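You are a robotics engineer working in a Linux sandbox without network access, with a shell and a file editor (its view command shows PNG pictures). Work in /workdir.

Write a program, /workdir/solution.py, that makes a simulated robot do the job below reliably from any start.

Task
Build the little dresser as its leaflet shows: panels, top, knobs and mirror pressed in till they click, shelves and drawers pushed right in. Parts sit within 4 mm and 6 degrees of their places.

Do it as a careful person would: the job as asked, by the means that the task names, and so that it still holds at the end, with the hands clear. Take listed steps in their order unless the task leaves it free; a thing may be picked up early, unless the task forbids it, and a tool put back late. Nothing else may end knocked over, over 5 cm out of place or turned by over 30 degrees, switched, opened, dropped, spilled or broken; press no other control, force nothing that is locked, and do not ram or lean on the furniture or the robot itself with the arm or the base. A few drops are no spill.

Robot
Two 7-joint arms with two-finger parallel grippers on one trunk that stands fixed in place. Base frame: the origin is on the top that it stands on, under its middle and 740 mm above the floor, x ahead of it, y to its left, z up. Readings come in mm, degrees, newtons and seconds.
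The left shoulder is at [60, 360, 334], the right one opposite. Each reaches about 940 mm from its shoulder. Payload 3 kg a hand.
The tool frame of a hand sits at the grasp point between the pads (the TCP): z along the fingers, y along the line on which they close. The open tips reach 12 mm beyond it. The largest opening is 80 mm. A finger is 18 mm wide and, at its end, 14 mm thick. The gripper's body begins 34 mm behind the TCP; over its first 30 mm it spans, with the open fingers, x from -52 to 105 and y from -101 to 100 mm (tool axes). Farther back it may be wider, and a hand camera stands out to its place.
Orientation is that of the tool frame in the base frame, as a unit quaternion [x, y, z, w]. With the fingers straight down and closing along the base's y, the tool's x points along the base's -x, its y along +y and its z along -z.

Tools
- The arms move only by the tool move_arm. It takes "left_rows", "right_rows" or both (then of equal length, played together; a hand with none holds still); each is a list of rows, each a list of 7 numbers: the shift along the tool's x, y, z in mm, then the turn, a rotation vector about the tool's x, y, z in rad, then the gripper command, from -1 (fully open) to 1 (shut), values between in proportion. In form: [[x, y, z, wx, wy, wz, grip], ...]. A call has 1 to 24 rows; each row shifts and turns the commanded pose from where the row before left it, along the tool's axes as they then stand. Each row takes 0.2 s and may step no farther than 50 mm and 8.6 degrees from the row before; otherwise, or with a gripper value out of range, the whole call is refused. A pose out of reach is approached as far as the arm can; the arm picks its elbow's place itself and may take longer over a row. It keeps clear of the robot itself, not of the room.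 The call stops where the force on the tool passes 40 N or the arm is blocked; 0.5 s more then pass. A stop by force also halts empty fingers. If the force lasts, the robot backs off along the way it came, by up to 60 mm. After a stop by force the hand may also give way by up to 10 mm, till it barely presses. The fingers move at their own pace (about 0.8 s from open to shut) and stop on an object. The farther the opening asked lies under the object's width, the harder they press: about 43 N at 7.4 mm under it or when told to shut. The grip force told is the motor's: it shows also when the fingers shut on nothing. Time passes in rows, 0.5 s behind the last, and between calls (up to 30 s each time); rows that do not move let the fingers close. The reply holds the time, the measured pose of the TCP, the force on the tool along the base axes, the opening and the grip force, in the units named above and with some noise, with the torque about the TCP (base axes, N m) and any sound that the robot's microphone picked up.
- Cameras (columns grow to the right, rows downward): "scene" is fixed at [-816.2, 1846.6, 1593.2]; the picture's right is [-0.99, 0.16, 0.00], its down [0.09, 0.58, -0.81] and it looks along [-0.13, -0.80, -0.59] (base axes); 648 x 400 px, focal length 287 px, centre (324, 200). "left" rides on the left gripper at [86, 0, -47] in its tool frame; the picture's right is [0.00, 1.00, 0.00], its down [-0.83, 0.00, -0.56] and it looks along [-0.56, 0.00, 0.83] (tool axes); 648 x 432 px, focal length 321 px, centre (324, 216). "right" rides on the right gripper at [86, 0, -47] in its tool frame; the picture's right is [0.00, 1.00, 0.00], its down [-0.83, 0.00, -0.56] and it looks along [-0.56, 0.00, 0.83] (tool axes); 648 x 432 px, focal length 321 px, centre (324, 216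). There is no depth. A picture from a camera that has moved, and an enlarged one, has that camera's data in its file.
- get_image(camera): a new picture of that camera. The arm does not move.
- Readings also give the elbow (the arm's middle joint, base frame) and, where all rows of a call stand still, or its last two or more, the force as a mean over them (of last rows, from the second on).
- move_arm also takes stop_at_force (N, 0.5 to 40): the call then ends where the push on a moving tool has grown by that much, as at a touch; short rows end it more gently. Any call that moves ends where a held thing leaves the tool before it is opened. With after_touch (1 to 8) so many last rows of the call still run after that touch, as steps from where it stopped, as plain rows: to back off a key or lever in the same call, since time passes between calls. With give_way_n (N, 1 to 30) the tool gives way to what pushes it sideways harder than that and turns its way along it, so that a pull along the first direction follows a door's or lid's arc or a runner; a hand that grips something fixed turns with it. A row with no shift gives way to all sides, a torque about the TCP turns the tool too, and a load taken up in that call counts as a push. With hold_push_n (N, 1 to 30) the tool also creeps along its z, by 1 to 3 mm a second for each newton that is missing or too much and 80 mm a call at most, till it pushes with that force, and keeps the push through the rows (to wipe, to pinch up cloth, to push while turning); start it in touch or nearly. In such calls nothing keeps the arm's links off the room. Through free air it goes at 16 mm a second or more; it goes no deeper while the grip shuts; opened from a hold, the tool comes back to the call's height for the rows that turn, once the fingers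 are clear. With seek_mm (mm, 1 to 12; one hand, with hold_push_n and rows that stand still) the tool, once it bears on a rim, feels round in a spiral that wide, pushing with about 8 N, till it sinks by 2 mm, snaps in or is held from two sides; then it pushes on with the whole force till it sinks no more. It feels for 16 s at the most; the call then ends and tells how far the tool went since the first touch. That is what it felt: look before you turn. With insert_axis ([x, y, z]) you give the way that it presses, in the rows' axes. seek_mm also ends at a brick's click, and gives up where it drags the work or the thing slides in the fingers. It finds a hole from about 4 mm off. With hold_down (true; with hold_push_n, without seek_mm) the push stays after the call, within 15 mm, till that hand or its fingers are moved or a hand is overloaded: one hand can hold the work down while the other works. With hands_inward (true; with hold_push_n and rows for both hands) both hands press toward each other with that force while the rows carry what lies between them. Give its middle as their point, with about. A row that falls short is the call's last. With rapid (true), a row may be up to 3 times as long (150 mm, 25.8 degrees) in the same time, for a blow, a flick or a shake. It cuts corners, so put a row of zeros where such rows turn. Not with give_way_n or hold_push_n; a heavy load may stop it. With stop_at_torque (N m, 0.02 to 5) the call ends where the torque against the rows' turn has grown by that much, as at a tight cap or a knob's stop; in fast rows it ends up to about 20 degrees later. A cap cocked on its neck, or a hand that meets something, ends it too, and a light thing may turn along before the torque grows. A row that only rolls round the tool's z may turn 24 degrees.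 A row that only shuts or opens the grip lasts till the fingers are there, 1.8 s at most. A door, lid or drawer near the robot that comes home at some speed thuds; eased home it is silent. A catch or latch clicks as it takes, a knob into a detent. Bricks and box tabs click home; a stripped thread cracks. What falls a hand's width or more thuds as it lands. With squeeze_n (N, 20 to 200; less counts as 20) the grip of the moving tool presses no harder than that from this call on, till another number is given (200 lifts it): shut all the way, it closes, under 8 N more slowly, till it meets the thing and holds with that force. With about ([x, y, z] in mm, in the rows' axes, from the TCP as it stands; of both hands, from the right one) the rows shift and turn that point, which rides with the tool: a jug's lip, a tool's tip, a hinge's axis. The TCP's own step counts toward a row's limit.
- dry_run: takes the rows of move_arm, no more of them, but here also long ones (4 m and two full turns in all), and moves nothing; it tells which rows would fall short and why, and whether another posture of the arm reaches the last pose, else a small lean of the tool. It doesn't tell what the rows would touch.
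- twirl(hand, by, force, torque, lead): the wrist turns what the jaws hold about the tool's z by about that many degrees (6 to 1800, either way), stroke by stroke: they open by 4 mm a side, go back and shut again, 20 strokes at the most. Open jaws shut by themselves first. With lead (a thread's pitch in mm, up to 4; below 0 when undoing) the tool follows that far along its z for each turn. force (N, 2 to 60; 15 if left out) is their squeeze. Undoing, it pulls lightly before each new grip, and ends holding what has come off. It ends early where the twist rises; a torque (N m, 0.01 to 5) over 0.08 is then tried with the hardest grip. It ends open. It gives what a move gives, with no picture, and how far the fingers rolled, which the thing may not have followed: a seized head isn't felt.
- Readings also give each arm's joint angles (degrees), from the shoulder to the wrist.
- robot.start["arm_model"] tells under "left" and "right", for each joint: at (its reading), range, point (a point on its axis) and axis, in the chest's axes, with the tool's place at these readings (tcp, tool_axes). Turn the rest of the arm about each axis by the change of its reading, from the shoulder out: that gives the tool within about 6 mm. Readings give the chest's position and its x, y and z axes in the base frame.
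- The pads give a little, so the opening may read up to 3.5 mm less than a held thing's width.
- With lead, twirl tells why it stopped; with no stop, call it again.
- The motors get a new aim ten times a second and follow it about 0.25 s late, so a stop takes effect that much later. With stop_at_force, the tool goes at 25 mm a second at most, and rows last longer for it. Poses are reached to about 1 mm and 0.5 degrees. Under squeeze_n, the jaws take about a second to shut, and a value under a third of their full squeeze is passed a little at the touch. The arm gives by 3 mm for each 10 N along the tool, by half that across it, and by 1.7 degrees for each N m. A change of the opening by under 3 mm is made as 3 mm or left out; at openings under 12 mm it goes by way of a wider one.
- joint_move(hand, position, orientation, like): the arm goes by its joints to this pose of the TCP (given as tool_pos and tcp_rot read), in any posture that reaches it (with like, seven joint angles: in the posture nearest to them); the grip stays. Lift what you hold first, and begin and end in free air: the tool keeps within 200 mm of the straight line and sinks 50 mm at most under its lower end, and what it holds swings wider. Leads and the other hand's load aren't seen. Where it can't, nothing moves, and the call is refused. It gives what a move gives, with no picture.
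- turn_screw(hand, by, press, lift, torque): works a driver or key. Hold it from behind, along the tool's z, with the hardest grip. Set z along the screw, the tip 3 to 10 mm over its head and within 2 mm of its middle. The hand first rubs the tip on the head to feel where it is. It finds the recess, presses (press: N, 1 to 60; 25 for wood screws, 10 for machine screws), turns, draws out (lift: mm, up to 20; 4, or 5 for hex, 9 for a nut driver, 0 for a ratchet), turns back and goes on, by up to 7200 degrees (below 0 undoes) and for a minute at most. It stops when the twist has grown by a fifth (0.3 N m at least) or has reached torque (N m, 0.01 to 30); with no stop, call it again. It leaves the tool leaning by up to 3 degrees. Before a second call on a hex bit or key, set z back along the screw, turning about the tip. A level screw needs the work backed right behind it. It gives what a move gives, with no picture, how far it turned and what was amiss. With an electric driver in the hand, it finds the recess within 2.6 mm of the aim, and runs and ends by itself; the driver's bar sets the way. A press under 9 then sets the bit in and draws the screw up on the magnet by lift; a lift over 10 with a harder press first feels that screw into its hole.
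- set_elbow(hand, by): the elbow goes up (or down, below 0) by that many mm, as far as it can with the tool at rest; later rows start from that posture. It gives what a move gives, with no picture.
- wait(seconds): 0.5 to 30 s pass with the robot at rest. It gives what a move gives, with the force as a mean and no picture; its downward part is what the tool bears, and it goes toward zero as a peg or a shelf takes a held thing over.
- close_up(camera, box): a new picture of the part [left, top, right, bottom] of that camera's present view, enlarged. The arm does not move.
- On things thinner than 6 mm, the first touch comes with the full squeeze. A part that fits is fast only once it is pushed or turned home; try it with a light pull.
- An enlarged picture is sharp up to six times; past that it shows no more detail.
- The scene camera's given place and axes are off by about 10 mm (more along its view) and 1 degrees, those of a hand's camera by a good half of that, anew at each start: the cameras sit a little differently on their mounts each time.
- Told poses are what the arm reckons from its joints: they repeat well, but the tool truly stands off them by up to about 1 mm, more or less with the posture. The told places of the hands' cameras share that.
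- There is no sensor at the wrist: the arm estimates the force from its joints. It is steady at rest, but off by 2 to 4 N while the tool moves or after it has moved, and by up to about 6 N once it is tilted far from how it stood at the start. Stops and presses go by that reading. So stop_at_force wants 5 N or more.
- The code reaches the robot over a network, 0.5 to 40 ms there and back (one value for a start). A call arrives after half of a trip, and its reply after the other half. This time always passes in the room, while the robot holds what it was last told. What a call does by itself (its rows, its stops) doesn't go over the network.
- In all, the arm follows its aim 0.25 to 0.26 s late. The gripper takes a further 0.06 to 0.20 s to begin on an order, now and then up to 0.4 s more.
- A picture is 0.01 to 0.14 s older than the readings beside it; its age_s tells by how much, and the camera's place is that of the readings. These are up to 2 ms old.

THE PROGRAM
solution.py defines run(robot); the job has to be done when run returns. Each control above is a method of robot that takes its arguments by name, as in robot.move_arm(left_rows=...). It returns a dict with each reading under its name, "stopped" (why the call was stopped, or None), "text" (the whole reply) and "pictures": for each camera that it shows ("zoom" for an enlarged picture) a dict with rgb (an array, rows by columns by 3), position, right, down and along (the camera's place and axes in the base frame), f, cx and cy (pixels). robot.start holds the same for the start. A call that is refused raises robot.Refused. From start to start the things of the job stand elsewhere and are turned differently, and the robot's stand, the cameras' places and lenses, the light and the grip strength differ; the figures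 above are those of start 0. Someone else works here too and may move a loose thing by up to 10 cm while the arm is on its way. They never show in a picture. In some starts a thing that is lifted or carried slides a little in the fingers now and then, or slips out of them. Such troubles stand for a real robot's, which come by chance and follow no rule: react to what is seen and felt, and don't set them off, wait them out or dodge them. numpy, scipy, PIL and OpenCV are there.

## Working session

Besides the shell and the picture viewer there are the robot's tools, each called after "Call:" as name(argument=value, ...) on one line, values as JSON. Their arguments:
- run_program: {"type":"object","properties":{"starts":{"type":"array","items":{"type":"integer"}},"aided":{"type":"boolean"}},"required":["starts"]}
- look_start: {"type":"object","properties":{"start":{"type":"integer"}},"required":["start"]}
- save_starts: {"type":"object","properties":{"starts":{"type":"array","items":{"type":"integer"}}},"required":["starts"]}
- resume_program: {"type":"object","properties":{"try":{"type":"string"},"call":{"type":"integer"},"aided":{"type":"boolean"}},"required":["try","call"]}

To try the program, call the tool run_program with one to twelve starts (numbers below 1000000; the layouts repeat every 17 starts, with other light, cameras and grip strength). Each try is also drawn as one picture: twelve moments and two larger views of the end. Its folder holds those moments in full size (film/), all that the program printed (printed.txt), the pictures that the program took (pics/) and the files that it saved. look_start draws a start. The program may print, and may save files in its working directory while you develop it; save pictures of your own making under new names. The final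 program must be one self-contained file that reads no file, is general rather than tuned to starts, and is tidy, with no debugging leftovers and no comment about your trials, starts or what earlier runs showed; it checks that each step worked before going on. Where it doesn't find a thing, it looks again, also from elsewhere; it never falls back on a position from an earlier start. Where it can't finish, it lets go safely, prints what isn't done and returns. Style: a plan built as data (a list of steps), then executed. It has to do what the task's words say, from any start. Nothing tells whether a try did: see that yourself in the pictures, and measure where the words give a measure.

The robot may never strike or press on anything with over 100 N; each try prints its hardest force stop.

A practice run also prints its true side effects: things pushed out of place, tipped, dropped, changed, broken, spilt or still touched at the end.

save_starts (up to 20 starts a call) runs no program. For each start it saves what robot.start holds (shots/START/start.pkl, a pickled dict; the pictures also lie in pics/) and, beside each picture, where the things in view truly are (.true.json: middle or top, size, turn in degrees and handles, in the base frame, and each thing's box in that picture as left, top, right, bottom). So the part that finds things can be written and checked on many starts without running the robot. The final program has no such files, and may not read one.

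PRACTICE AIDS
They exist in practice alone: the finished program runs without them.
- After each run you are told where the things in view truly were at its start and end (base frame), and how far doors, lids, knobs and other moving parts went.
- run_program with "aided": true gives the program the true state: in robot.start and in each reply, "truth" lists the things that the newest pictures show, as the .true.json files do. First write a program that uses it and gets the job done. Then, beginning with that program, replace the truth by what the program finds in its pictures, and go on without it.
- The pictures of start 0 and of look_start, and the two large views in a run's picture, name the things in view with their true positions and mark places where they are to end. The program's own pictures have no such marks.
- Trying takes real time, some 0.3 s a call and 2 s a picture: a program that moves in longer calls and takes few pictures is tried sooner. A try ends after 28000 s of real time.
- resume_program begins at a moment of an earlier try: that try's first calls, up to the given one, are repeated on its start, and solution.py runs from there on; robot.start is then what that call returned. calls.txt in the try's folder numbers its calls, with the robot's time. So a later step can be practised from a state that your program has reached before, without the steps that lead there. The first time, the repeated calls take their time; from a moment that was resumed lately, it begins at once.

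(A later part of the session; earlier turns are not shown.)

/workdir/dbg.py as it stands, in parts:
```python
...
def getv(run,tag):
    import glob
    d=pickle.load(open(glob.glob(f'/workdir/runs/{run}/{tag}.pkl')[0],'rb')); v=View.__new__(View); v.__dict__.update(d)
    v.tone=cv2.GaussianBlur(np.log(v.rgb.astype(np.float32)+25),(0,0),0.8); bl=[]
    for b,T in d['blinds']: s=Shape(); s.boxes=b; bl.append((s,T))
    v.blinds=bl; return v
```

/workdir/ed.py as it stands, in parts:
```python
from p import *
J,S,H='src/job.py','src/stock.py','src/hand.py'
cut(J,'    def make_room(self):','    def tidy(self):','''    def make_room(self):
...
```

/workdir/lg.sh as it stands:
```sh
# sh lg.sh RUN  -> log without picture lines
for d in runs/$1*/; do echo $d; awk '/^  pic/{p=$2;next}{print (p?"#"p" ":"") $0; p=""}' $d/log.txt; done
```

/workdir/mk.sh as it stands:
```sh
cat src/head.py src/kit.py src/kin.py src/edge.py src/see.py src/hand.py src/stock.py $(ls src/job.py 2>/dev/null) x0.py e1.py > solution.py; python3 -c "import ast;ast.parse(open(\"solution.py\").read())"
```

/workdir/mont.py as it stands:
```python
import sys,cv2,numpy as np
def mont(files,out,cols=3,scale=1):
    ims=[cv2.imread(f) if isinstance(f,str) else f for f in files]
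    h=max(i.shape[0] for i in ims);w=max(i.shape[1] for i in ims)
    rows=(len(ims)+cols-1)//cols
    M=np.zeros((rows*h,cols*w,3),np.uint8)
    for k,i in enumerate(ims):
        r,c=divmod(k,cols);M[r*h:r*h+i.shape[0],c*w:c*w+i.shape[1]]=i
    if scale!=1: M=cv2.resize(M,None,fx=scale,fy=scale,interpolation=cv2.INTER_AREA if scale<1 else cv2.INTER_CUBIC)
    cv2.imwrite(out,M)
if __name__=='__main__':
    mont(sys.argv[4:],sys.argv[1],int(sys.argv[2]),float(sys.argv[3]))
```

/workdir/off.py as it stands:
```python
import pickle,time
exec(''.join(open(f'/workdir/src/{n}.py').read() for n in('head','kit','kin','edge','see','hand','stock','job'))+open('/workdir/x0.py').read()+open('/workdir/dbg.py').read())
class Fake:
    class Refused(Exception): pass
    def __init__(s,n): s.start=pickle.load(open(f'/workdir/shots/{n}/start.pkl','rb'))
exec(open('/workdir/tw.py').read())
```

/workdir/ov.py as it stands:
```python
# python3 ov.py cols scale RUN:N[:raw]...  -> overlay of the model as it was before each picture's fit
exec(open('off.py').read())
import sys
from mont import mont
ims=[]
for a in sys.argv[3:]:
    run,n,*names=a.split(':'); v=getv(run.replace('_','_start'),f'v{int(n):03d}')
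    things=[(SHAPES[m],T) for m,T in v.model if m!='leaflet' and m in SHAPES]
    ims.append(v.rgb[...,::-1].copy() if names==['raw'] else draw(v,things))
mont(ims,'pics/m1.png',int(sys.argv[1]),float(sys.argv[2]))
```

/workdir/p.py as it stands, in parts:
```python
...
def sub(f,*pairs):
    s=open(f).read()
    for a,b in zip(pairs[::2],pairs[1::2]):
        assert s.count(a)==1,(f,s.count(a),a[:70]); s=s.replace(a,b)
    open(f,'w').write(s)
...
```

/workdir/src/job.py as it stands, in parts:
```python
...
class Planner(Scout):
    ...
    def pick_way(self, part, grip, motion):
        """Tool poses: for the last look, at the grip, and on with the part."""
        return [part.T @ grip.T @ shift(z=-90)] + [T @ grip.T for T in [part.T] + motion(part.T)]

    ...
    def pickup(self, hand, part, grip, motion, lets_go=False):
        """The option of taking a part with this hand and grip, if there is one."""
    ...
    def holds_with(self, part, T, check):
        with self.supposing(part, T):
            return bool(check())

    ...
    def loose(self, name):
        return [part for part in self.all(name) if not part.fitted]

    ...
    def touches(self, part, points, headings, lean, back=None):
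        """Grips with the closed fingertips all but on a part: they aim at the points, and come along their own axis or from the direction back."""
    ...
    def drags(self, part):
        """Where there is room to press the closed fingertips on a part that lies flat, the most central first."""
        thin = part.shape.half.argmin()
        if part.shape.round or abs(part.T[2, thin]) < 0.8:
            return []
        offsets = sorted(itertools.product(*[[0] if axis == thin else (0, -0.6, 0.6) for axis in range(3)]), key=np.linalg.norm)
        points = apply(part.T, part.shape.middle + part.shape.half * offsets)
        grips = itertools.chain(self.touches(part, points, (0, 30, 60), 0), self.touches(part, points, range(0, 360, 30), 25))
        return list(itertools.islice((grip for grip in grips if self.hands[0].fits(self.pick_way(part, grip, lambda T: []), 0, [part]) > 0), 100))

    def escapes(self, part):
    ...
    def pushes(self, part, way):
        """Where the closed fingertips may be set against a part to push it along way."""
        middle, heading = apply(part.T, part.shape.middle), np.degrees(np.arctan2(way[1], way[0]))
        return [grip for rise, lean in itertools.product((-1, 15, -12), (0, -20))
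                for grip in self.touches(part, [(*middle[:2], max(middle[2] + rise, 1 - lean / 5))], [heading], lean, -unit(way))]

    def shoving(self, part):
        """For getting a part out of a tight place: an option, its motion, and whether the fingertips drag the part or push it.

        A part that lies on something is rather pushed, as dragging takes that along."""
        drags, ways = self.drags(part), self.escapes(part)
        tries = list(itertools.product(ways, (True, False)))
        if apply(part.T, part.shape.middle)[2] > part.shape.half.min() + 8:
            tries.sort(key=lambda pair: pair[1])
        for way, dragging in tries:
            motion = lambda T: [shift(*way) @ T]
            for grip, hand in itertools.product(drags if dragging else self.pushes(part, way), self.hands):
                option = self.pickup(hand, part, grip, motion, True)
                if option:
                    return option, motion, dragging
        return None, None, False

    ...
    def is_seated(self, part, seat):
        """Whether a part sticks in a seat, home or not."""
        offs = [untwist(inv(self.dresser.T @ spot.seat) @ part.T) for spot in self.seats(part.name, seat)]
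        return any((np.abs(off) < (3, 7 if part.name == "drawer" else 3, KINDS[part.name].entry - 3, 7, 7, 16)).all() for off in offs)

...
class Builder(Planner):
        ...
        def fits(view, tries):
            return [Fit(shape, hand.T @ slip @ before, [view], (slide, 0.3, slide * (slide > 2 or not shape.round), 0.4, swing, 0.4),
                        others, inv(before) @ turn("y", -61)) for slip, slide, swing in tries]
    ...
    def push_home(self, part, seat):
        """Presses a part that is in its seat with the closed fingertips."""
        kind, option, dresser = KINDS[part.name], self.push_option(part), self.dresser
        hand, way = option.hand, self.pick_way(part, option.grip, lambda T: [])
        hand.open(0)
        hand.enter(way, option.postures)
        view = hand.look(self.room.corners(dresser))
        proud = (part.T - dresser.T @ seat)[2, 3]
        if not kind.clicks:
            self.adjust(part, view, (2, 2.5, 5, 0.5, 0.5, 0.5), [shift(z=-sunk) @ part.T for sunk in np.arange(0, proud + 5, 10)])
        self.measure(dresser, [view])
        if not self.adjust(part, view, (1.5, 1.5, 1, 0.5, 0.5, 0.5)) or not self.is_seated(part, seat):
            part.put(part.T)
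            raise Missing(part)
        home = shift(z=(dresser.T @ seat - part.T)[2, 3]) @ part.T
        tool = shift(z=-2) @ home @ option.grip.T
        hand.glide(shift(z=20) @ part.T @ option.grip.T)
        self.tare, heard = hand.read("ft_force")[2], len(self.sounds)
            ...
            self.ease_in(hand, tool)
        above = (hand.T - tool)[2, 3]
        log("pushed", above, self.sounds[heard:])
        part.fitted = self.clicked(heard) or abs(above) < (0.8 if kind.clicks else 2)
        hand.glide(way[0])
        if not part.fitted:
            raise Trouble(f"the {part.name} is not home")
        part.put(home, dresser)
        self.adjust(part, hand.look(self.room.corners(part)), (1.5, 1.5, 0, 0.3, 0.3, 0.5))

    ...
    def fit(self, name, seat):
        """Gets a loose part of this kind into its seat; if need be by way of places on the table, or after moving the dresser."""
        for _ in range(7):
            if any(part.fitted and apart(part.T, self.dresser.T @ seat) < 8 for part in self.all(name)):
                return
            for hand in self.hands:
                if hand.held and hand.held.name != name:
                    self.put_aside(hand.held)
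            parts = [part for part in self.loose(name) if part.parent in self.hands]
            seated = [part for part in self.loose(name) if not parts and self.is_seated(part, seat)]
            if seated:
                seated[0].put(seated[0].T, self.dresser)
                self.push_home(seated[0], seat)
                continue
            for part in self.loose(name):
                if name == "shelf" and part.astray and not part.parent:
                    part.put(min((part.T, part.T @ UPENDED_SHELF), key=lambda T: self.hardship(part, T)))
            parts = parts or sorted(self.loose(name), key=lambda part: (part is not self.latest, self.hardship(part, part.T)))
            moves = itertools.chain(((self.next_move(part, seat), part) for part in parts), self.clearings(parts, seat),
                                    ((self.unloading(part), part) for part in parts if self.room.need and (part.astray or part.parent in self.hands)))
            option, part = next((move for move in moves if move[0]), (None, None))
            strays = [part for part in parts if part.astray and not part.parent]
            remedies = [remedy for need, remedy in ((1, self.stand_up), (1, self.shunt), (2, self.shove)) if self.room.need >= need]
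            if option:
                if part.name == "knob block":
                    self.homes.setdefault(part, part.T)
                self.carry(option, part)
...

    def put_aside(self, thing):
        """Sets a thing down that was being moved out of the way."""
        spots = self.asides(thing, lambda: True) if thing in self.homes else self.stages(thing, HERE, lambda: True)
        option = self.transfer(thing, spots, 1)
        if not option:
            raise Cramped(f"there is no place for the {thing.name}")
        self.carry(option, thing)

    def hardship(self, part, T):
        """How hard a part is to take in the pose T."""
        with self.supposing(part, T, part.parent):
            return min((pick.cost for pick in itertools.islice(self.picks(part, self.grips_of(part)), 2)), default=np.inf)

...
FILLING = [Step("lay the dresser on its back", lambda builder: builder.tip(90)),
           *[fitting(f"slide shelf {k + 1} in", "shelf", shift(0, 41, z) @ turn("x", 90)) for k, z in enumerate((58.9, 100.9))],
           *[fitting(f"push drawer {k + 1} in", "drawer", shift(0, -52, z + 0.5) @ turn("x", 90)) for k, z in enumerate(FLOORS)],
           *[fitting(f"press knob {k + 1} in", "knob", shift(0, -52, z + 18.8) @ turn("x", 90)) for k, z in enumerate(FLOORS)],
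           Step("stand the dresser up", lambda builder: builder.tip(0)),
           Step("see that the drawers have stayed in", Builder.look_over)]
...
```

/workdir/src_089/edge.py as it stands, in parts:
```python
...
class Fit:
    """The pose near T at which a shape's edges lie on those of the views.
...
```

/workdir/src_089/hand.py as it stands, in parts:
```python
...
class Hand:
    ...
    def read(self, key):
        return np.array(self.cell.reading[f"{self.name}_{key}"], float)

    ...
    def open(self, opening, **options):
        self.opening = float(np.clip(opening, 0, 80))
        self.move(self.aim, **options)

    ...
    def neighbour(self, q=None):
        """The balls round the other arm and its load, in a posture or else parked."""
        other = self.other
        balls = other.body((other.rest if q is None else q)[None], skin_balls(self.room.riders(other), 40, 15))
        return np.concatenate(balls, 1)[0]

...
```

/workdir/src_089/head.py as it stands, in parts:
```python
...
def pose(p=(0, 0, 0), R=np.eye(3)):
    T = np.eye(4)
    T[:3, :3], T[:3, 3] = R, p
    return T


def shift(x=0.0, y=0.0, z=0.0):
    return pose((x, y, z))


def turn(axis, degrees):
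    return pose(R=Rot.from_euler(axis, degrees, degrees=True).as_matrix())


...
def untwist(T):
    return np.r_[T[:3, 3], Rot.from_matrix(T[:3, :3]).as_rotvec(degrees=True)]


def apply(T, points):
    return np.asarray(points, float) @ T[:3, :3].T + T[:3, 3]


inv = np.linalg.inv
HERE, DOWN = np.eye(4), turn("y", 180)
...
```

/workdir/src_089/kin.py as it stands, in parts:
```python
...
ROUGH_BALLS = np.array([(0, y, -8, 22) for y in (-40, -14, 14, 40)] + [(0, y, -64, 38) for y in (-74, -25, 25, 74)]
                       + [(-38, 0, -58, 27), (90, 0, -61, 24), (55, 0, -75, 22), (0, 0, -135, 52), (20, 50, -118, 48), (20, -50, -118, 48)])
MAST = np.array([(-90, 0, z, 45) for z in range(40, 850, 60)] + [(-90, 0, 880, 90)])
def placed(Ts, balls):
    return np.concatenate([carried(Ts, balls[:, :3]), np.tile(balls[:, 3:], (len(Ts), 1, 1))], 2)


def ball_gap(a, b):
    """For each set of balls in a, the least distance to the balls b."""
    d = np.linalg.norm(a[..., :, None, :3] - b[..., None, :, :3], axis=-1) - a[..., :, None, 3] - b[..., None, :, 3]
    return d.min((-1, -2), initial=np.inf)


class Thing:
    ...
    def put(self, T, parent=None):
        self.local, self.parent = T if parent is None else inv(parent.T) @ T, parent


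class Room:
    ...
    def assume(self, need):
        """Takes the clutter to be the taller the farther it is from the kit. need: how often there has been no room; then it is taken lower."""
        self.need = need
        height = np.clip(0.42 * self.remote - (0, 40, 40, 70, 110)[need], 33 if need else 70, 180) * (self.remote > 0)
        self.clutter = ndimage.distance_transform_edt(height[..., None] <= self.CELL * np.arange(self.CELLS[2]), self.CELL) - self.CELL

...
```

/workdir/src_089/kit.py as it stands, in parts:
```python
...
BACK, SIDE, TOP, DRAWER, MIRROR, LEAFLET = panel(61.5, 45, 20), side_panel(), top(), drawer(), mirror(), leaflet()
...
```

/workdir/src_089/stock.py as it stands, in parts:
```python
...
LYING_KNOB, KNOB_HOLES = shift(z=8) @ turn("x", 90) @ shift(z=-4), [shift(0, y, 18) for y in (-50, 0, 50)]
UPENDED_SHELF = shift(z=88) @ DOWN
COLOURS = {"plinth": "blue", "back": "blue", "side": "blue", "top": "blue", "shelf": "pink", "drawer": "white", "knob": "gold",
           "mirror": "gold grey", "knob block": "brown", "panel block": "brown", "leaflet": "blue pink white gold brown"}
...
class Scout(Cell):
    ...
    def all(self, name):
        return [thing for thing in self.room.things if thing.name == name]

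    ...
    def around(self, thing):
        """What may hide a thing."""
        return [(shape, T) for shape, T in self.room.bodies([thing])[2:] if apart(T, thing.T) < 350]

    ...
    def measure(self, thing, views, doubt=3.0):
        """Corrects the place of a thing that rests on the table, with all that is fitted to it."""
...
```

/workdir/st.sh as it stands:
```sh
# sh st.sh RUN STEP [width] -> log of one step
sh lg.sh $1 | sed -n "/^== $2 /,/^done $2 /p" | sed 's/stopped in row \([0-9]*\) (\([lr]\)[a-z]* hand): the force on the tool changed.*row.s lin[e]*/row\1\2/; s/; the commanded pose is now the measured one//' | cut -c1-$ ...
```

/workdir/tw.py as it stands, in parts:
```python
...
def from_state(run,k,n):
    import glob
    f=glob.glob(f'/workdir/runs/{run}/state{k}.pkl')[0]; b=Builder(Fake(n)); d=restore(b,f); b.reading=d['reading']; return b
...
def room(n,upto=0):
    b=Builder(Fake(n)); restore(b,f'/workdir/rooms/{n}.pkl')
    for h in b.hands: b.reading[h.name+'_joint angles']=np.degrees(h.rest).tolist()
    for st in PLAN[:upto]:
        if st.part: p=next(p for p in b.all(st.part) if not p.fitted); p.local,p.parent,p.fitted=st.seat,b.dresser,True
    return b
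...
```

```bash
cd /workdir && cat > t23.py <<'E'
exec(open('off.py').read())
b=from_state('090_start129',12,129%17); b.room.assume(2)
part=[p for p in b.loose('drawer')][0]
T=pose(R=Rot.from_rotvec(np.radians([-21.9,113.4,-117.6])).as_matrix()); T[:3,3]=[111.9,166.1,36.9]
part.put(T)
print(b.hands[0].arm.column, MAST, ROUGH_BALLS.round(), b.hands[0].rest.round(2))
h=b.hands[1]; nb=h.neighbour(); print(nb.round()[:14])
offsets = sorted(itertools.product((0, -0.6, 0.6), [0], (0, -0.6, 0.6)), key=np.linalg.norm)
points = apply(part.T, part.shape.middle + part.shape.half * offsets)
for lean in (0,25,40):
  for k,p in enumerate(points):
    ok=[]
    for g in b.touches(part,[p],range(0,360,30) if lean else (0,30,60),lean):
        way=b.pick_way(part,g,lambda T:[])
        bl=placed(way,ROUGH_BALLS)
        if ball_gap(bl,nb).min()>30 and ball_gap(bl,np.vstack([MAST,b.hands[0].arm.column])).min()>12: ok.append(g)
    print(lean,p.round(),len(ok),sum(bool(b.pickup(h,part,g,lambda T:[])) for g in ok[:10]),flush=True)
E
timeout 300 python3 t23.py; sed -n 1,98p src/kin.py | grep -n "column\|COLUMN\|MAST\|ROUGH" 
```

```text
[[ 30.   359.9   30.   105.  ]
 [ 60.   359.9  120.    70.  ]
 [ 60.   359.9  174.67  70.  ]
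 [ 60.   359.9  229.33  70.  ]
 [ 60.   359.9  284.    70.  ]] [[-90   0  40  45]
 [-90   0 100  45]
 [-90   0 160  45]
 [-90   0 220  45]
 [-90   0 280  45]
 [-90   0 340  45]
 [-90   0 400  45]
 [-90   0 460  45]
 [-90   0 520  45]
 [-90   0 580  45]
 [-90   0 640  45]
 [-90   0 700  45]
 [-90   0 760  45]
 [-90   0 820  45]
 [-90   0 880  90]] [[   0  -40   -8   22]
 [   0  -14   -8   22]
 [   0   14   -8   22]
 [   0   40   -8   22]
 [   0  -74  -64   38]
 [   0  -25  -64   38]
 [   0   25  -64   38]
 [   0   74  -64   38]
 [ -38    0  -58   27]
 [  90    0  -61   24]
 [  55    0  -75   22]
 [   0    0 -135   52]
 [  20   50 -118   48]
 [  20  -50 -118   48]] [ 0.   -0.87  0.    1.61  0.    1.92  0.  ]
[[  60.  300.  334.   68.]
 [  60.  420.  334.   68.]
 [ -25.  360.  405.   65.]
 [ -85.  360.  456.   65.]
 [-146.  360.  507.   65.]
 [-129.  305.  600.   66.]
 [-129.  415.  600.   66.]
 [-121.  360.  733.   64.]
 [ -67.  360.  792.   64.]
 [ -27.  288.  837.   40.]
 [ -27.  432.  837.   40.]
 [  16.  288.  885.   40.]
 [  16.  432.  885.   40.]
 [  67.  288.  941.   54.]]
0 [ 96. 207.  17.] 0 0
0 [ 86. 232.  16.] 0 0
0 [106. 182.  18.] 0 0
0 [130. 220.  17.] 0 0
0 [ 62. 193.  17.] 0 0
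0 [120. 245.  16.] 0 0
0 [140. 195.  18.] 0 0
0 [ 52. 218.  16.] 0 0
0 [ 71. 169.  18.] 0 0
25 [ 96. 207.  17.] 18 9
25 [ 86. 232.  16.] 4 4
25 [106. 182.  18.] 26 7
25 [130. 220.  17.] 21 9
25 [ 62. 193.  17.] 21 2
25 [120. 245.  16.] 4 4
25 [140. 195.  18.] 23 9
25 [ 52. 218.  16.] 12 3
25 [ 71. 169.  18.] 21 4
40 [ 96. 207.  17.] 19 8
40 [ 86. 232.  16.] 17 6
40 [106. 182.  18.] 20 7
40 [130. 220.  17.] 22 5
40 [ 62. 193.  17.] 16 6
40 [120. 245.  16.] 19 7
40 [140. 195.  18.] 29 5
40 [ 52. 218.  16.] 13 9
40 [ 71. 169.  18.] 18 6
20:        self.column = np.array([[x - 30, y, 30, 105]] + [[x, y, h, 70] for h in np.linspace(120, z - 50, 4)])
88:ROUGH_BALLS = np.array([(0, y, -8, 22) for y in (-40, -14, 14, 40)] + [(0, y, -64, 38) for y in (-74, -25, 25, 74)]
90:MAST = np.array([(-90, 0, z, 45) for z in range(40, 850, 60)] + [(-90, 0, 880, 90)])
```

```bash
cd /workdir && python3 - <<'E'
from p import *
sub('src/job.py','''        """Where there is room to press the closed fingertips on a part that lies flat, the most central first."""''',
'''        """(grip, hand) for pressing the closed fingertips on a part that lies flat, the most central first."""''',
'''        return list(itertools.islice((grip for grip in grips if self.hands[0].fits(self.pick_way(part, grip, lambda T: []), 0, [part]) > 0), 100))
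''','''        pairs = ((grip, hand) for grip in grips for hand in self.hands if self.pickup(hand, part, grip, lambda T: []))
        return list(itertools.islice(pairs, 70))
''','''            for grip, hand in itertools.product(drags if dragging else self.pushes(part, way), self.hands):
''','''            for grip, hand in drags if dragging else itertools.product(self.pushes(part, way), self.hands):
''','''            parts = [part for part in self.loose(name) if part.parent in self.hands]
            seated =''','''            for part in self.loose(name):
                if part.astray and not part.parent:
                    self.reconsider(part, seat)
            parts = [part for part in self.loose(name) if part.parent in self.hands]
            seated =''','''            for part in self.loose(name):
                if name == "shelf" and part.astray and not part.parent:
                    part.put(min((part.T, part.T @ UPENDED_SHELF), key=lambda T: self.hardship(part, T)))
''','','''    def put_aside(self, thing):''','''    def reconsider(self, part, seat):
        """Where a stray part looks the same the other way up, takes it to be so if that helps: a shelf anywhere, a drawer in its seat."""
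        if part.name == "shelf":
            part.put(min((part.T, part.T @ UPENDED_SHELF), key=lambda T: self.hardship(part, T)))
        if part.name == "drawer" and self.holds_with(part, part.T @ UPENDED_DRAWER, lambda: self.is_seated(part, seat)):
            part.put(part.T @ UPENDED_DRAWER)

    def put_aside(self, thing):''')
sub('src/stock.py','UPENDED_SHELF = shift(z=88) @ DOWN\n','UPENDED_SHELF, UPENDED_DRAWER = shift(z=88) @ DOWN, shift(y=37) @ turn("z", 180)\n')
E
cat > t24.py <<'E'
exec(open('off.py').read())
b=from_state('090_start130',9,130%17)
v=getv('090_start130','v060')
d=b.all('drawer')[0]; seat=FILLING[3].seat
b.measure(b.dresser,[v])
T0=b.dresser.T@seat
d.put(shift(z=20.7)@T0,b.dresser)
for sunk in (0,10,20):
  for y in (0,-1.5,1.5):
    f=Fit(DRAWER,shift(z=-sunk)@d.T@shift(y=y),[v],(2,2.5,5,.5,.5,.5),b.around(d))
    f2=Fit(DRAWER,shift(z=-sunk)@d.T@shift(y=y),[v],(2,2.5,5,.5,.5,1.2),b.around(d))
    print(sunk,y,round(f.score,2),round(f.weight,2),untwist(inv(T0)@f.T).round(1),'|',round(f2.score,2),round(f2.weight,2),untwist(inv(T0)@f2.T).round(1))
E
timeout 300 python3 t24.py; cat > t23.py <<'E'
exec(open('off.py').read())
b=from_state('090_start129',12,129%17); b.room.assume(2)
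part=[p for p in b.loose('drawer')][0]
T=pose(R=Rot.from_rotvec(np.radians([-21.9,113.4,-117.6])).as_matrix()); T[:3,3]=[111.9,166.1,36.9]
for T in (T,part.T):
    part.put(T); b.visited=[]
    t=time.time(); o,m,d=b.shoving(part); print(o and (o.hand.name,untwist(part.T@o.grip.T).round(),(m(part.T)[0]-part.T)[:3,3].round(),d),time.time()-t,flush=True)
E
timeout 250 python3 t23.py
```

```text
0 0 0.52 0.44 [-3.7  1.8 20.7  0.  -0.1 -0.1] | 0.51 0.43 [-3.8  1.8 20.7  0.  -0.1 -0.1]
0 -1.5 0.51 0.43 [-3.7  1.8 20.7  0.  -0.1 -0.1] | 0.51 0.43 [-3.7  1.8 20.7  0.  -0.1 -0.1]
0 1.5 0.52 0.43 [-3.7  1.8 20.7  0.  -0.1 -0.1] | 0.51 0.43 [-3.7  1.8 20.8  0.  -0.1 -0.1]
10 0 0.45 0.38 [-2.6  0.7 12.1 -0.  -0.1 -0.1] | 0.7 0.59 [-1.6  2.5  2.  -0.   0.1 -2.3]
10 -1.5 0.44 0.37 [-2.   0.3  8.1 -0.  -0.  -0.1] | 0.47 0.39 [-1.2 -0.4  2.3  0.   0.1 -0.1]
10 1.5 0.47 0.4 [-1.2 -0.4  2.4 -0.   0.1 -0.1] | 0.71 0.6 [-2.   2.5  2.2 -0.  -0.  -2.3]
20 0 0.5 0.42 [-1.2  4.1  2.3  0.1 -0.   0.1] | 0.71 0.6 [-1.9  2.5  2.  -0.  -0.1 -2.3]
20 -1.5 0.5 0.42 [-1.2  4.1  2.3  0.1 -0.   0.1] | 0.5 0.42 [-1.2  4.1  2.3  0.1 -0.   0.1]
20 1.5 0.46 0.39 [-1.  -0.4  1.9  0.  -0.  -0.1] | 0.71 0.6 [-1.2  2.5  1.5 -0.   0.1 -2.3]
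('right', array([ 114.,  207.,   57.,  113., -113.,  -25.]), array([-24., -44.,   0.]), True) 36.10337042808533
('right', array([  52.,  186.,   58., -155.,   -0.,   -0.]), array([ 14., -89.,   0.]), True) 40.72406601905823
```

```bash
cd /workdir && python3 - <<'E'
from p import *
sub('src/job.py','(2, 2.5, 5, 0.5, 0.5, 0.5), [shift(z=-sunk)','(2, 2.5, 5, 0.5, 0.5, 1.3), [shift(z=-sunk)',
'(1.5, 1.5, 0, 0.3, 0.3, 0.5))','(1.5, 1.5, 0, 0.3, 0.3, 1))')
E
python3 rs2.py 090_start130:9:9:10 090_start129:11:11:11; sh mk.sh; cat cfg.json; cat rs2.py; grep -n "left the tool" -B3 -A3 runs/090_start129/calls.txt | cut -c1-150
```

```text
090_start130 482.4 [['391', '482.4', 's']]
090_start129 770.8 [['643', '770.8', 's'], ['644', '770.8', 's']]
{"resume": [{"clock": 482.4, "state": "/workdir/runs/090_start130/state9.pkl", "step": 9, "last": 10}, {"clock": 770.8, "state": "/workdir/runs/090_start129/state11.pkl", "step": 11, "last": 11}]}# python3 rs2.py RUN:K:STEP:LAST ... -> cfg with several resume points
import sys,json,pickle
out=[]
for a in sys.argv[1:]:
    run,k,step,last=a.split(':'); d=f'/workdir/runs/{run}/'; st=pickle.load(open(d+f'state{k}.pkl','rb'))
    L=[l.split() for l in open(d+'calls.txt') if l.strip() and l.split()[0].isdigit()]
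    print(run,st['clock'],[l[:3] for l in L if abs(float(l[1])-st['clock'])<0.06])
    out.append(dict(clock=st['clock'],state=d+f'state{k}.pkl',step=int(step),last=int(last)))
json.dump(dict(resume=out),open('/workdir/cfg.json','w'))
```

Call:
resume_program(try="090_start130", call=391)

```text
start 130: the program ran to its end; ended at 665 s after 172 calls; force stops 0; side effects: none; picture: runs/091_start130/film.png
truly, at the start (base frame, mm): dresser plinth middle [425.0, 92.0, 9.0], turned 173.0 degrees; slide-in shelf middle [491.0, 294.0, 49.0], turned 10.0 degrees; slide-in shelf middle [499.0, 253.0, 49.0], turned 10.0 degrees; little drawer middle [166.0, 7.0, 19.0], turned -178.0 degrees; little drawer middle [441.0, -81.0, 19.0], turned 173.0 degrees; little drawer middle [184.0, -165.0, 19.0], turned -152.0 degrees; back panel middle [470.0, 415.0, 80.0], turned 10.0 degrees; side panel middle [477.0, 374.0, 80.0], turned -80.0 degrees; side panel middle [484.0, 334.0, 80.0], turned -80.0 degrees; dresser top middle [209.0, 195.0, 14.0], turned -72.0 degrees; round mirror middle [506.0, 213.0, 57.0], turned 10.0 degrees; dresser leaflet middle [644.0, -65.0, 133.0], turned -90.0 degrees; panel block middle [488.0, 314.0, 10.0], turned -80.0 degrees; dish divider middle [265.0, 495.0, 35.0], turned -180.0 degrees; dish divider middle [265.0, 535.0, 35.0], turned -180.0 degrees; dish divider middle [265.0, 575.0, 35.0], turned -180.0 degrees
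truly, at the end (base frame, mm): dresser plinth middle [486.0, 47.0, 54.0], turned 74.0 degrees; slide-in shelf middle [438.0, 60.0, 57.0], turned -106.0 degrees; slide-in shelf middle [398.0, 72.0, 57.0], turned 75.0 degrees; little drawer middle [459.0, 55.0, 62.0], turned 75.0 degrees; little drawer middle [441.0, -81.0, 19.0], turned 173.0 degrees; little drawer middle [415.0, 66.0, 62.0], turned 74.0 degrees; back panel middle [419.0, 65.0, 10.0], turned -106.0 degrees; side panel middle [435.0, 122.0, 57.0], turned 74.0 degrees; side panel middle [403.0, 8.0, 57.0], turned 74.0 degrees; dresser top middle [346.0, 86.0, 54.0], turned 74.0 degrees; drawer knob middle [388.0, -298.0, 8.0], turned -7.0 degrees; drawer knob middle [423.0, -196.0, 8.0], turned 106.0 degrees; drawer knob middle [455.0, -269.0, 8.0], turned 76.0 degrees; round mirror middle [506.0, 213.0, 57.0], turned 10.0 degrees; dresser leaflet middle [644.0, -65.0, 133.0], turned -90.0 degrees; panel block middle [488.0, 314.0, 10.0], turned -80.0 degrees
```

Call:
resume_program(try="090_start129", call=644)

```text
start 129: the program ran to its end; ended at 919 s after 128 calls; force stops 0; side effects: none; picture: runs/092_start129/film.png
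truly, at the start (base frame, mm): dresser plinth middle [393.0, 31.0, 9.0], turned -24.0 degrees; slide-in shelf middle [493.0, 295.0, 49.0], turned -6.0 degrees; slide-in shelf middle [488.0, 254.0, 49.0], turned -6.0 degrees; little drawer middle [194.0, -7.0, 19.0], turned -171.0 degrees; little drawer middle [411.0, -113.0, 19.0], turned -179.0 degrees; little drawer middle [199.0, -208.0, 19.0], turned 149.0 degrees; back panel middle [506.0, 417.0, 80.0], turned -6.0 degrees; side panel middle [502.0, 377.0, 80.0], turned -96.0 degrees; side panel middle [497.0, 336.0, 80.0], turned -96.0 degrees; dresser top middle [305.0, 214.0, 14.0], turned 17.0 degrees; round mirror middle [484.0, 214.0, 57.0], turned -6.0 degrees; dresser leaflet middle [623.0, -62.0, 133.0], turned -92.0 degrees; knob block middle [420.0, -212.0, 9.0], turned -86.0 degrees; panel block middle [495.0, 316.0, 10.0], turned -96.0 degrees; white corner tray middle [469.0, -440.0, 15.0], turned -90.0 degrees; dish divider middle [265.0, 495.0, 35.0], turned -180.0 degrees
truly, at the end (base frame, mm): dresser plinth middle [464.0, 80.0, 54.0], turned 90.0 degrees; slide-in shelf middle [414.0, 80.0, 57.0], turned 90.0 degrees; slide-in shelf middle [373.0, 79.0, 57.0], turned 90.0 degrees; little drawer middle [351.0, 80.0, 62.0], turned 90.0 degrees; little drawer middle [393.0, 80.0, 62.0], turned 91.0 degrees; little drawer middle [436.0, 81.0, 62.0], turned 90.0 degrees; back panel middle [394.0, 80.0, 10.0], turned 90.0 degrees; side panel middle [394.0, 21.0, 57.0], turned -90.0 degrees; side panel middle [394.0, 139.0, 57.0], turned -90.0 degrees; dresser top middle [319.0, 79.0, 54.0], turned 90.0 degrees; round mirror middle [484.0, 214.0, 57.0], turned -6.0 degrees; dresser leaflet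 middle [623.0, -62.0, 133.0], turned -92.0 degrees; panel block middle [495.0, 316.0, 10.0], turned -96.0 degrees; knob block middle [420.0, -212.0, 9.0], turned -86.0 degrees
```

```bash
cd /workdir && sh st.sh 091_start130 9 120 | grep -i "adjust\|TROUBLE\|pushed"; python3 rs2.py 090_start129:12:11:11; sh mk.sh; cat e1.py | head -60
```

```text
#8 adjust drawer 0.79 [-0.3 0.3 0.2 -0.0 -0.2 0.2]
adjust drawer 0.79 [0.1 0.1 -0.2 -0.0 -0.2 -0.0]
pushed 0.03 []
#9 adjust drawer 0.82 [0.5 0.3 0.0 0.1 -0.2 0.0]
090_start129 977.4 [['760', '977.4', 's'], ['761', '977.4', 's']]
import os,json,traceback,signal
def _alarm(*a): raise RuntimeError('too slow')
def run(robot):
    cfg=json.load(open('/workdir/cfg.json')); b=Builder(robot); first=0; k=-1
    DROP.update(cfg.get('drop',{})); DRNG[0]=np.random.default_rng(int(abs(robot.start['left_tool_pos'][0])*10)+cfg.get('seed',0))
    if robot.start['clock']>1 and 'resume' in cfg: cfg=min(cfg['resume'],key=lambda c:abs(c['clock']-robot.start['clock']))
    if robot.start['clock']>1: first=cfg['step']; restore(b,cfg['state'])
    try:
        todo=[(k,PLAN[k]) for k in cfg.get('steps',range(len(PLAN))) if first<=k<=cfg.get('last',99)]; rep=2
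        while todo:
            k,step=todo.pop(0)
            try: signal.signal(signal.SIGALRM,_alarm); signal.alarm(900)
            except ValueError: pass
            t=time.process_time(); log('==',k,step.words); ok=b.attempt(step); dump(b,f'state{k+1}.pkl'); log('done',k,ok,'clock',b.reading['clock'],'cpu',time.process_time()-t); flush()
            if not ok: print('FAILED',k); b.give_up(); break
            if step is FILLING[-1] and b.loose('drawer') and rep: rep-=1; print('REDO'); todo[:0]=list(enumerate(FILLING,6))
        if os.path.exists('/workdir/exp.py'): exec(open('/workdir/exp.py').read(),globals()|{'b':b})
    except Trouble as e: log('TROUBLE',e); print('TROUBLE',k,e)
    except Exception: print(traceback.format_exc()[-900:])
    try: signal.alarm(0)
    except ValueError: pass
    flush()
def flush(): open('log.txt','w').write('\n'.join(LOG))
```

Call:
resume_program(try="090_start129", call=761)

```text
start 129: the program ran to its end; ended at 1588 s after 326 calls; force stops 0; side effects: none; picture: runs/093_start129/film.png
truly, at the start (base frame, mm): dresser plinth middle [393.0, 31.0, 9.0], turned -24.0 degrees; slide-in shelf middle [493.0, 295.0, 49.0], turned -6.0 degrees; slide-in shelf middle [488.0, 254.0, 49.0], turned -6.0 degrees; little drawer middle [194.0, -7.0, 19.0], turned -171.0 degrees; little drawer middle [411.0, -113.0, 19.0], turned -179.0 degrees; little drawer middle [199.0, -208.0, 19.0], turned 149.0 degrees; back panel middle [506.0, 417.0, 80.0], turned -6.0 degrees; side panel middle [502.0, 377.0, 80.0], turned -96.0 degrees; side panel middle [497.0, 336.0, 80.0], turned -96.0 degrees; dresser top middle [305.0, 214.0, 14.0], turned 17.0 degrees; round mirror middle [484.0, 214.0, 57.0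], turned -6.0 degrees; dresser leaflet middle [623.0, -62.0, 133.0], turned -92.0 degrees; knob block middle [420.0, -212.0, 9.0], turned -86.0 degrees; panel block middle [495.0, 316.0, 10.0], turned -96.0 degrees; white corner tray middle [469.0, -440.0, 15.0], turned -90.0 degrees; dish divider middle [265.0, 495.0, 35.0], turned -180.0 degrees
truly, at the end (base frame, mm): dresser plinth middle [464.0, 80.0, 54.0], turned 90.0 degrees; slide-in shelf middle [414.0, 80.0, 57.0], turned 90.0 degrees; slide-in shelf middle [373.0, 79.0, 57.0], turned 90.0 degrees; little drawer middle [352.0, 80.0, 62.0], turned 90.0 degrees; little drawer middle [393.0, 80.0, 62.0], turned 90.0 degrees; little drawer middle [436.0, 81.0, 62.0], turned 90.0 degrees; back panel middle [394.0, 80.0, 10.0], turned 90.0 degrees; side panel middle [394.0, 21.0, 57.0], turned -90.0 degrees; side panel middle [394.0, 139.0, 57.0], turned -90.0 degrees; dresser top middle [319.0, 79.0, 54.0], turned 90.0 degrees; round mirror middle [484.0, 214.0, 57.0], turned -6.0 degrees; dresser leaflet middle [623.0, -62.0, 133.0], turned -92.0 degrees; panel block middle [495.0, 316.0, 10.0], turned -96.0 degrees; knob block middle [420.0, -212.0, 9.0], turned -86.0 degrees
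push drawer 3 in: no grip gets the drawer to its place
push drawer 3 in: no grip gets the drawer to its place
push drawer 3 in: the right arm does not get there
push drawer 3 in: the right arm does not get there
push drawer 3 in: the right arm does not get there
push drawer 3 in: the drawer is nowhere to be seen
push drawer 3 in: the drawer is not where it was
```

```bash
cd /workdir && sh st.sh 093_start129 11 170 | head -70; sed -n 40,128p src/hand.py; sed -n 228,324p src/hand.py
```

```text
== 11 push drawer 3 in
TROUBLE no grip gets the drawer to its place
TROUBLE no grip gets the drawer to its place
shove drawer True [51.9 186.4 58.4 -155.0 -0.0 -0.0] [13.7 -88.9 0.0]
TROUBLE the right arm does not get there
shove drawer True [60.8 189.6 56.6 -78.7 -136.3 -17.5] [13.7 -88.9 0.0]
TROUBLE the right arm does not get there
shove drawer True [60.8 189.6 56.6 -142.5 82.3 31.6] [13.7 -88.9 0.0]
TROUBLE the right arm does not get there
shove drawer True [61.2 188.9 58.4 -150.3 -40.3 8.9] [13.7 -88.9 0.0]
dragged [0.2 -0.4 5.8 -0.1 0.1 0.1] [1.1 -0.3 33.0 -0.1 0.1 0.1] [-1.4 0.6 0.6]
#3 again drawer [20.3 25.6 0.0] 3 0.29 -21.73 [-25.8 23.6 228.1 -3.1 -101.1 42.2]
#5 again drawer [35.5 282.5 0.0] 3 0.51 11.54 [-9.3 260.5 196.2 -80.5 48.4 48.7]
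#7 again drawer [37.9 -282.3 0.0] 2 0.44 -1.35 [54.8 -192.7 239.9 84.6 32.8 -118.4]
#12 again drawer [278.5 632.5 0.0] 4 0.20 -32.12 [232.8 729.3 205.8 -83.8 -43.9 -8.9]
#15 again drawer [155.9 691.1 0.0] 4 0.27 -17.07 [-6.8 676.4 210.9 -36.6 -39.4 73.6]
#16   TEXT 1365.10 ['heard: thud']
#19 again drawer [20.6 -24.0 0.0] 3 0.23 -30.26 [9.0 -66.5 263.8 3.8 -12.8 105.6]
TROUBLE the drawer is nowhere to be seen
carry drawer right 12.50 [-67.5 7.0 -2.5 -84.9 35.2 -35.2] [226.1 110.2 69.3 -35.2 84.9 -35.2]
#20 measure drawer 0.03 [-1.1 -7.7 0.0 0.0 0.0 -1.6]
TROUBLE the drawer is not where it was
#23 again drawer [20.1 25.9 0.0] 3 0.26 -20.12 [5.5 65.2 274.1 -31.9 -4.1 60.9]
#25 again drawer [35.8 282.9 0.0] 3 0.20 -47.06 [-19.6 230.6 118.6 -58.6 153.0 -69.3]
#29 again drawer [365.3 -96.8 0.0] 4 0.83 280.04 [346.4 -131.9 0.1 86.6 29.9 29.6]
carry drawer left 6.22 [50.0 28.0 -32.0 96.2 -96.2 46.9] [355.2 -82.1 88.9 -0.0 -0.0 -165.0]
#30 measure drawer 0.79 [-0.2 -0.2 0.1 -0.0 -0.0 0.3]
grip drawer left 2.40 [-0.2 -0.0 0.4 0.2 -0.2 0.0]
#31 in hand drawer 0.97 [0.1 -0.1 -0.3 0.1 0.3 -0.2]
set down [-0.0 0.4 0.0 -0.2 0.1 0.1]
#32 measure drawer 0.77 [0.3 -0.3 0.4 0.1 0.0 0.2]
carry drawer left 6.03 [0.0 18.5 -5.0 180.0 0.0 0.0] False
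#33 measure drawer 0.69 [0.1 0.4 0.0 -0.0 0.0 0.0]
grip drawer left 36.50 [0.0 -0.1 -0.2 -0.1 -0.3 0.0]
shows plinth 428
#34 measure plinth 0.70 [0.0 -0.2 0.0 0.2 -0.1 0.1]
#35 in hand drawer 0.75 [-0.6 -0.0 -0.0 0.2 -0.0 -0.1]
#36 in hand drawer 0.75 [0.0 -0.0 -0.0 -0.0 -0.1 -0.0]
shows plinth 432
measure plinth 0.68 [0.1 0.1 -0.2 0.1 0.0 -0.1]
entered 78.28 [-2.3 -1.0 0.6]
in 20.60 []
#37 adjust drawer 0.83 [-0.1 -0.5 -10.2 -0.0 -0.1 -0.2]
measure plinth 0.77 [0.2 0.1 0.2 -0.1 -0.1 0.0]
adjust drawer 0.83 [-0.1 0.1 -0.3 -0.0 -0.1 -0.0]
  press 5.13 2.90
  press 5.13 5.30
  press 5.13 9.70
pushed 0.23 []
#38 adjust drawer 0.90 [0.9 -0.5 0.0 0.0 0.0 0.0]
done 11 True clock 1588.10 cpu 312.08
    @property
    def held(self):
        return next((thing for thing in self.room.things if thing.parent is self), None)

    @property
    def other(self):
        return next(hand for hand in self.cell.hands if hand is not self)

    # -- pictures

    def look(self, points=None, border=12.0):
        """A picture: the whole, or enlarged to show the points with a border (mm) round them."""
        size, eye, zoom = self.lens.size, self.T @ self.camera @ self.mount, 1.0
        if points is not None:
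            pixels = self.lens.project(points, eye)
            pad = border * self.lens.f / np.linalg.norm(points - eye[:3, 3], axis=1).min()
            low, high = np.clip([pixels.min(0) - pad, pixels.max(0) + pad], 0, size)
            zoom = min(6.0, (size / np.maximum(high - low, 1)).min())
        if zoom < 1.15:
            picture = self.robot.get_image(camera=self.name)["pictures"][self.name]
        else:
            extent = np.ceil(size[1] / zoom / 2) * np.array([2 * size[0] / size[1], 2])
            corner = np.clip((low + high - extent) // 2, 0, size - extent)
            picture = self.robot.close_up(camera=self.name, box=np.r_[corner, corner + extent].astype(int).tolist())["pictures"]["zoom"]
        told = told_pose(picture)
        told[:3, 3] = self.T[:3, 3] - told[:3, :3] @ inv(self.camera)[:3, 3]
        blinds = [(FINGER, hand.T @ turn("z", a) @ shift(y=hand.width / 2)) for a in (0, 180) for hand in (self, self.other)]
        return View(picture, told, self.mount, blinds + [(GRIPPER, self.other.T)], self.tint)

    def overlook(self, x, y, height):
        """Brings the camera over a place on the table, looking down. Tells whether it could."""
        options = []
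        for yaw, aside in itertools.product((90, 270, 0, 180), (0, 0.25)):
            eye = shift(x, y) @ turn("z", yaw) @ turn("x", 180 + np.degrees(aside)) @ shift(z=-height)
            T = eye @ inv(self.camera)
            if len(options) < 2 and self.fits([T, T], self.opening, load=self.room.riders(self), margin=25) > 0:
                options += [(cost + 8 * aside + (yaw % 180 == 0), q, T) for cost, q in self.postures([T], self.room.riders(self))[:1]]
        return self.take_up(options)

    def watch(self, target, bearings, slopes, beside=None):
        """Brings the camera to look at a point past the other arm, along one of these bearings and slopes. Tells whether it could."""
        options, load, neighbour = [], self.room.riders(self), self.neighbour(beside)
        for bearing, slope, roll in itertools.product(bearings, slopes, (0, 90, 270)):
            T = shift(*target) @ turn("z", bearing - 90) @ turn("x", -90 - slope) @ turn("z", roll) @ shift(z=-350) @ inv(self.camera)
            sight = np.c_[apply(T @ self.camera, np.outer(range(0, 280, 30), (0, 0, 1))), np.full(10, 20)]
            if len(options) < 3 and ball_gap(sight, neighbour) > 0 and self.fits([T, T], self.opening, load=load, margin=25) > 0:
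                options += [(cost + len(options), q, T) for cost, q in self.postures([T], load, beside=beside)[:1]]
        return self.take_up(options)

    def take_up(self, options):
        """Goes to the cheapest of the options (cost, posture, pose) that it can. Tells whether there was one."""
        for cost, q, T in sorted(options, key=lambda option: option[0]):
            with suppress(Unreachable):
                self.enter([T], [(cost, q)])
                return True
        return False

    # -- straight moves

    def rows(self, poses):
        steps = [inv(A) @ B for A, B in zip([self.aim] + poses, poses)]
        return [[*step[:3, 3].tolist(), *Rot.from_matrix(step[:3, :3]).as_rotvec().tolist(), 1 - self.opening / 40] for step in steps]

    def move(self, *poses, step=40.0, angle=8.0, **options):
        """Straight through the poses. Tells whether the way was free."""
        poses = trace([self.aim, *poses], step, angle)[1:]
        for k in range(0, len(poses), 24):
            reply = self.cell.call("move_arm", **{self.name + "_rows": self.rows(poses[k:k + 24])}, **options)
            self.aim = self.T if reply["stopped"] else poses[k:k + 24][-1]
            if reply["stopped"]:
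                return False
        return True

    def glide(self, *poses, **options):
        """A move that has to get through."""
        if not self.move(*poses, **options) or np.linalg.norm((self.T - poses[-1])[:3, 3]) > 8:
            self.aim = self.T
            raise Trouble(f"the {self.name} hand did not get where it should")

    def can_follow(self, poses):
        rows = self.rows(poses[::-1][::1 + len(poses) // 25][::-1])
        return "every row is in reach" in self.robot.dry_run(**{self.name + "_rows": rows})["text"]

    def settle(self, goal, tip=np.eye(4), tolerance=0.3):
        """Corrects the aim till the frame tip, which rides on the tool, reads as it should."""
        for _ in range(5):
            error = untwist(inv(self.T @ tip) @ goal @ tip)
            if np.abs(error).max() < tolerance:
                break

        at_ends, T = clearance(ends), arm.chain(ends)[0]
        if free(*ends):
            return ends
        raised = [arm.solve(shift(z=z) @ T, ends)[0] for z in (60, 140, 250)]
        blends = self.rng.uniform(size=(400, 7))
        blends = blends * raised[2][0] + (1 - blends) * raised[2][1] + self.rng.normal(size=(400, 7)) * self.rng.uniform(0.1, 1, (400, 1))
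        nodes = np.vstack(raised + [blends.clip(arm.lo + 0.15, arm.hi - 0.15)])
        nodes = np.vstack([ends, nodes[(clearance(nodes) > margin) & (arm.slack(nodes) > 5)][:70]])
        length = np.linalg.norm((nodes[:, None] - nodes) * (2, 2, 1.5, 1.5, 0.7, 0.7, 0.4), axis=2) ** 1.2 + 0.5
        checked = set()
        for _ in range(250):
            distance, before = dijkstra(length, indices=1, return_predecessors=True)
            if not np.isfinite(distance[0]):
                break
            path = [0]
            while path[-1] != 1:
                path.append(before[path[-1]])
            for a, b in zip(path, path[1:]):
                if (a, b) not in checked and not free(nodes[a], nodes[b]):
                    length[a, b] = length[b, a] = 0
                    break
                checked.add((a, b))
            else:
                return nodes[path]
        return None

    def travel(self, goal):
        """Through free air to a posture, in hops so short that the robot takes them straight. Tells whether it got there."""
        for margin in (30, 30, 18, 10):
            route = self.route(goal, margin)
            if route is not None and all(self.hop(q) for a, b in zip(route, route[1:]) for q in
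                                         np.linspace(a, b, 2 + int(np.abs(b - a) @ (1, 1, 1, 1, 0.5, 0.5, 0.1) / 1.3))[1:]):
                return True
            self.other.park()
        return False

    def hop(self, q):
        """To a posture nearby: by the joints or, where the robot will not do that, by rows along the same way."""
        poses = list(self.arm.chain(np.linspace(self.q, q, 9))[0][1:])
        try:
            reply = self.cell.call("joint_move", hand=self.name, position=poses[-1][:3, 3].tolist(),
                                   orientation=Rot.from_matrix(poses[-1][:3, :3]).as_quat().tolist(), like=np.degrees(q).tolist())
            self.aim = self.T if reply["stopped"] else poses[-1]
        except self.robot.Refused:
            if not self.can_follow(poses):
                return False
            self.glide(*poses)
            return np.abs(self.q - q).max() < 0.4
        if reply["stopped"]:
            raise (Trouble if "left the tool" in reply["stopped"] else Bumped)(f"the {self.name} arm was stopped on its way")
        return True

    @contextmanager
    def keeping_still(self):
        """Meanwhile this arm does not make way for the other."""
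        was, self.busy = self.busy, True
        try:
            yield
        finally:
            self.busy = was

    def park(self):
        """Raises the arm out of the way. Tells whether it is there."""
        if np.abs(self.q - self.rest)[:6].max() < 0.3:
            return True
        if self.busy:
            return False
        with self.keeping_still():
            return self.travel(np.r_[self.rest[:6], self.q[6]])

    def enter(self, poses, postures=None):
        """Goes to the first of the poses, in a posture from which the robot will follow the others."""
        for _, q in (postures or self.postures(poses, self.room.riders(self)))[:3]:
            if ball_gap(np.concatenate(self.body(q[None], np.empty((0, 4))), 1), self.neighbour(self.other.q))[0] < 150:
                self.other.park()
            try:
                if self.travel(q) and self.move(poses[0]) and (len(poses) < 2 or self.can_follow(poses[1:])):
                    return
            except Bumped:
                self.barred.append(poses[0])
                raise
        self.barred.append(poses[0])
        raise Unreachable(f"the {self.name} arm does not get there")


class Cell:
    """The robot with its two hands, its latest readings, and the room."""

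    def __init__(self, robot):
        self.robot, self.reading, self.room, self.sounds = robot, robot.start, Room(), []
        self.hands = [Hand(self, name) for name in ("left", "right")]

    def call(self, control, **arguments):
        self.reading = getattr(self.robot, control)(**arguments)
        self.sounds += [line for line in self.reading["text"].splitlines() if line.startswith("heard")]
        return self.reading
```

```bash
cd /workdir && python3 ov.py 3 0.66 093_129:1:raw 093_129:2:raw 093_129:4:raw 093_129:13:raw 093_129:16:raw 093_129:17:raw; grep -n "hold_push" runs/093_start129/calls.txt | cut -c1-250
```

```text
(no output)
```

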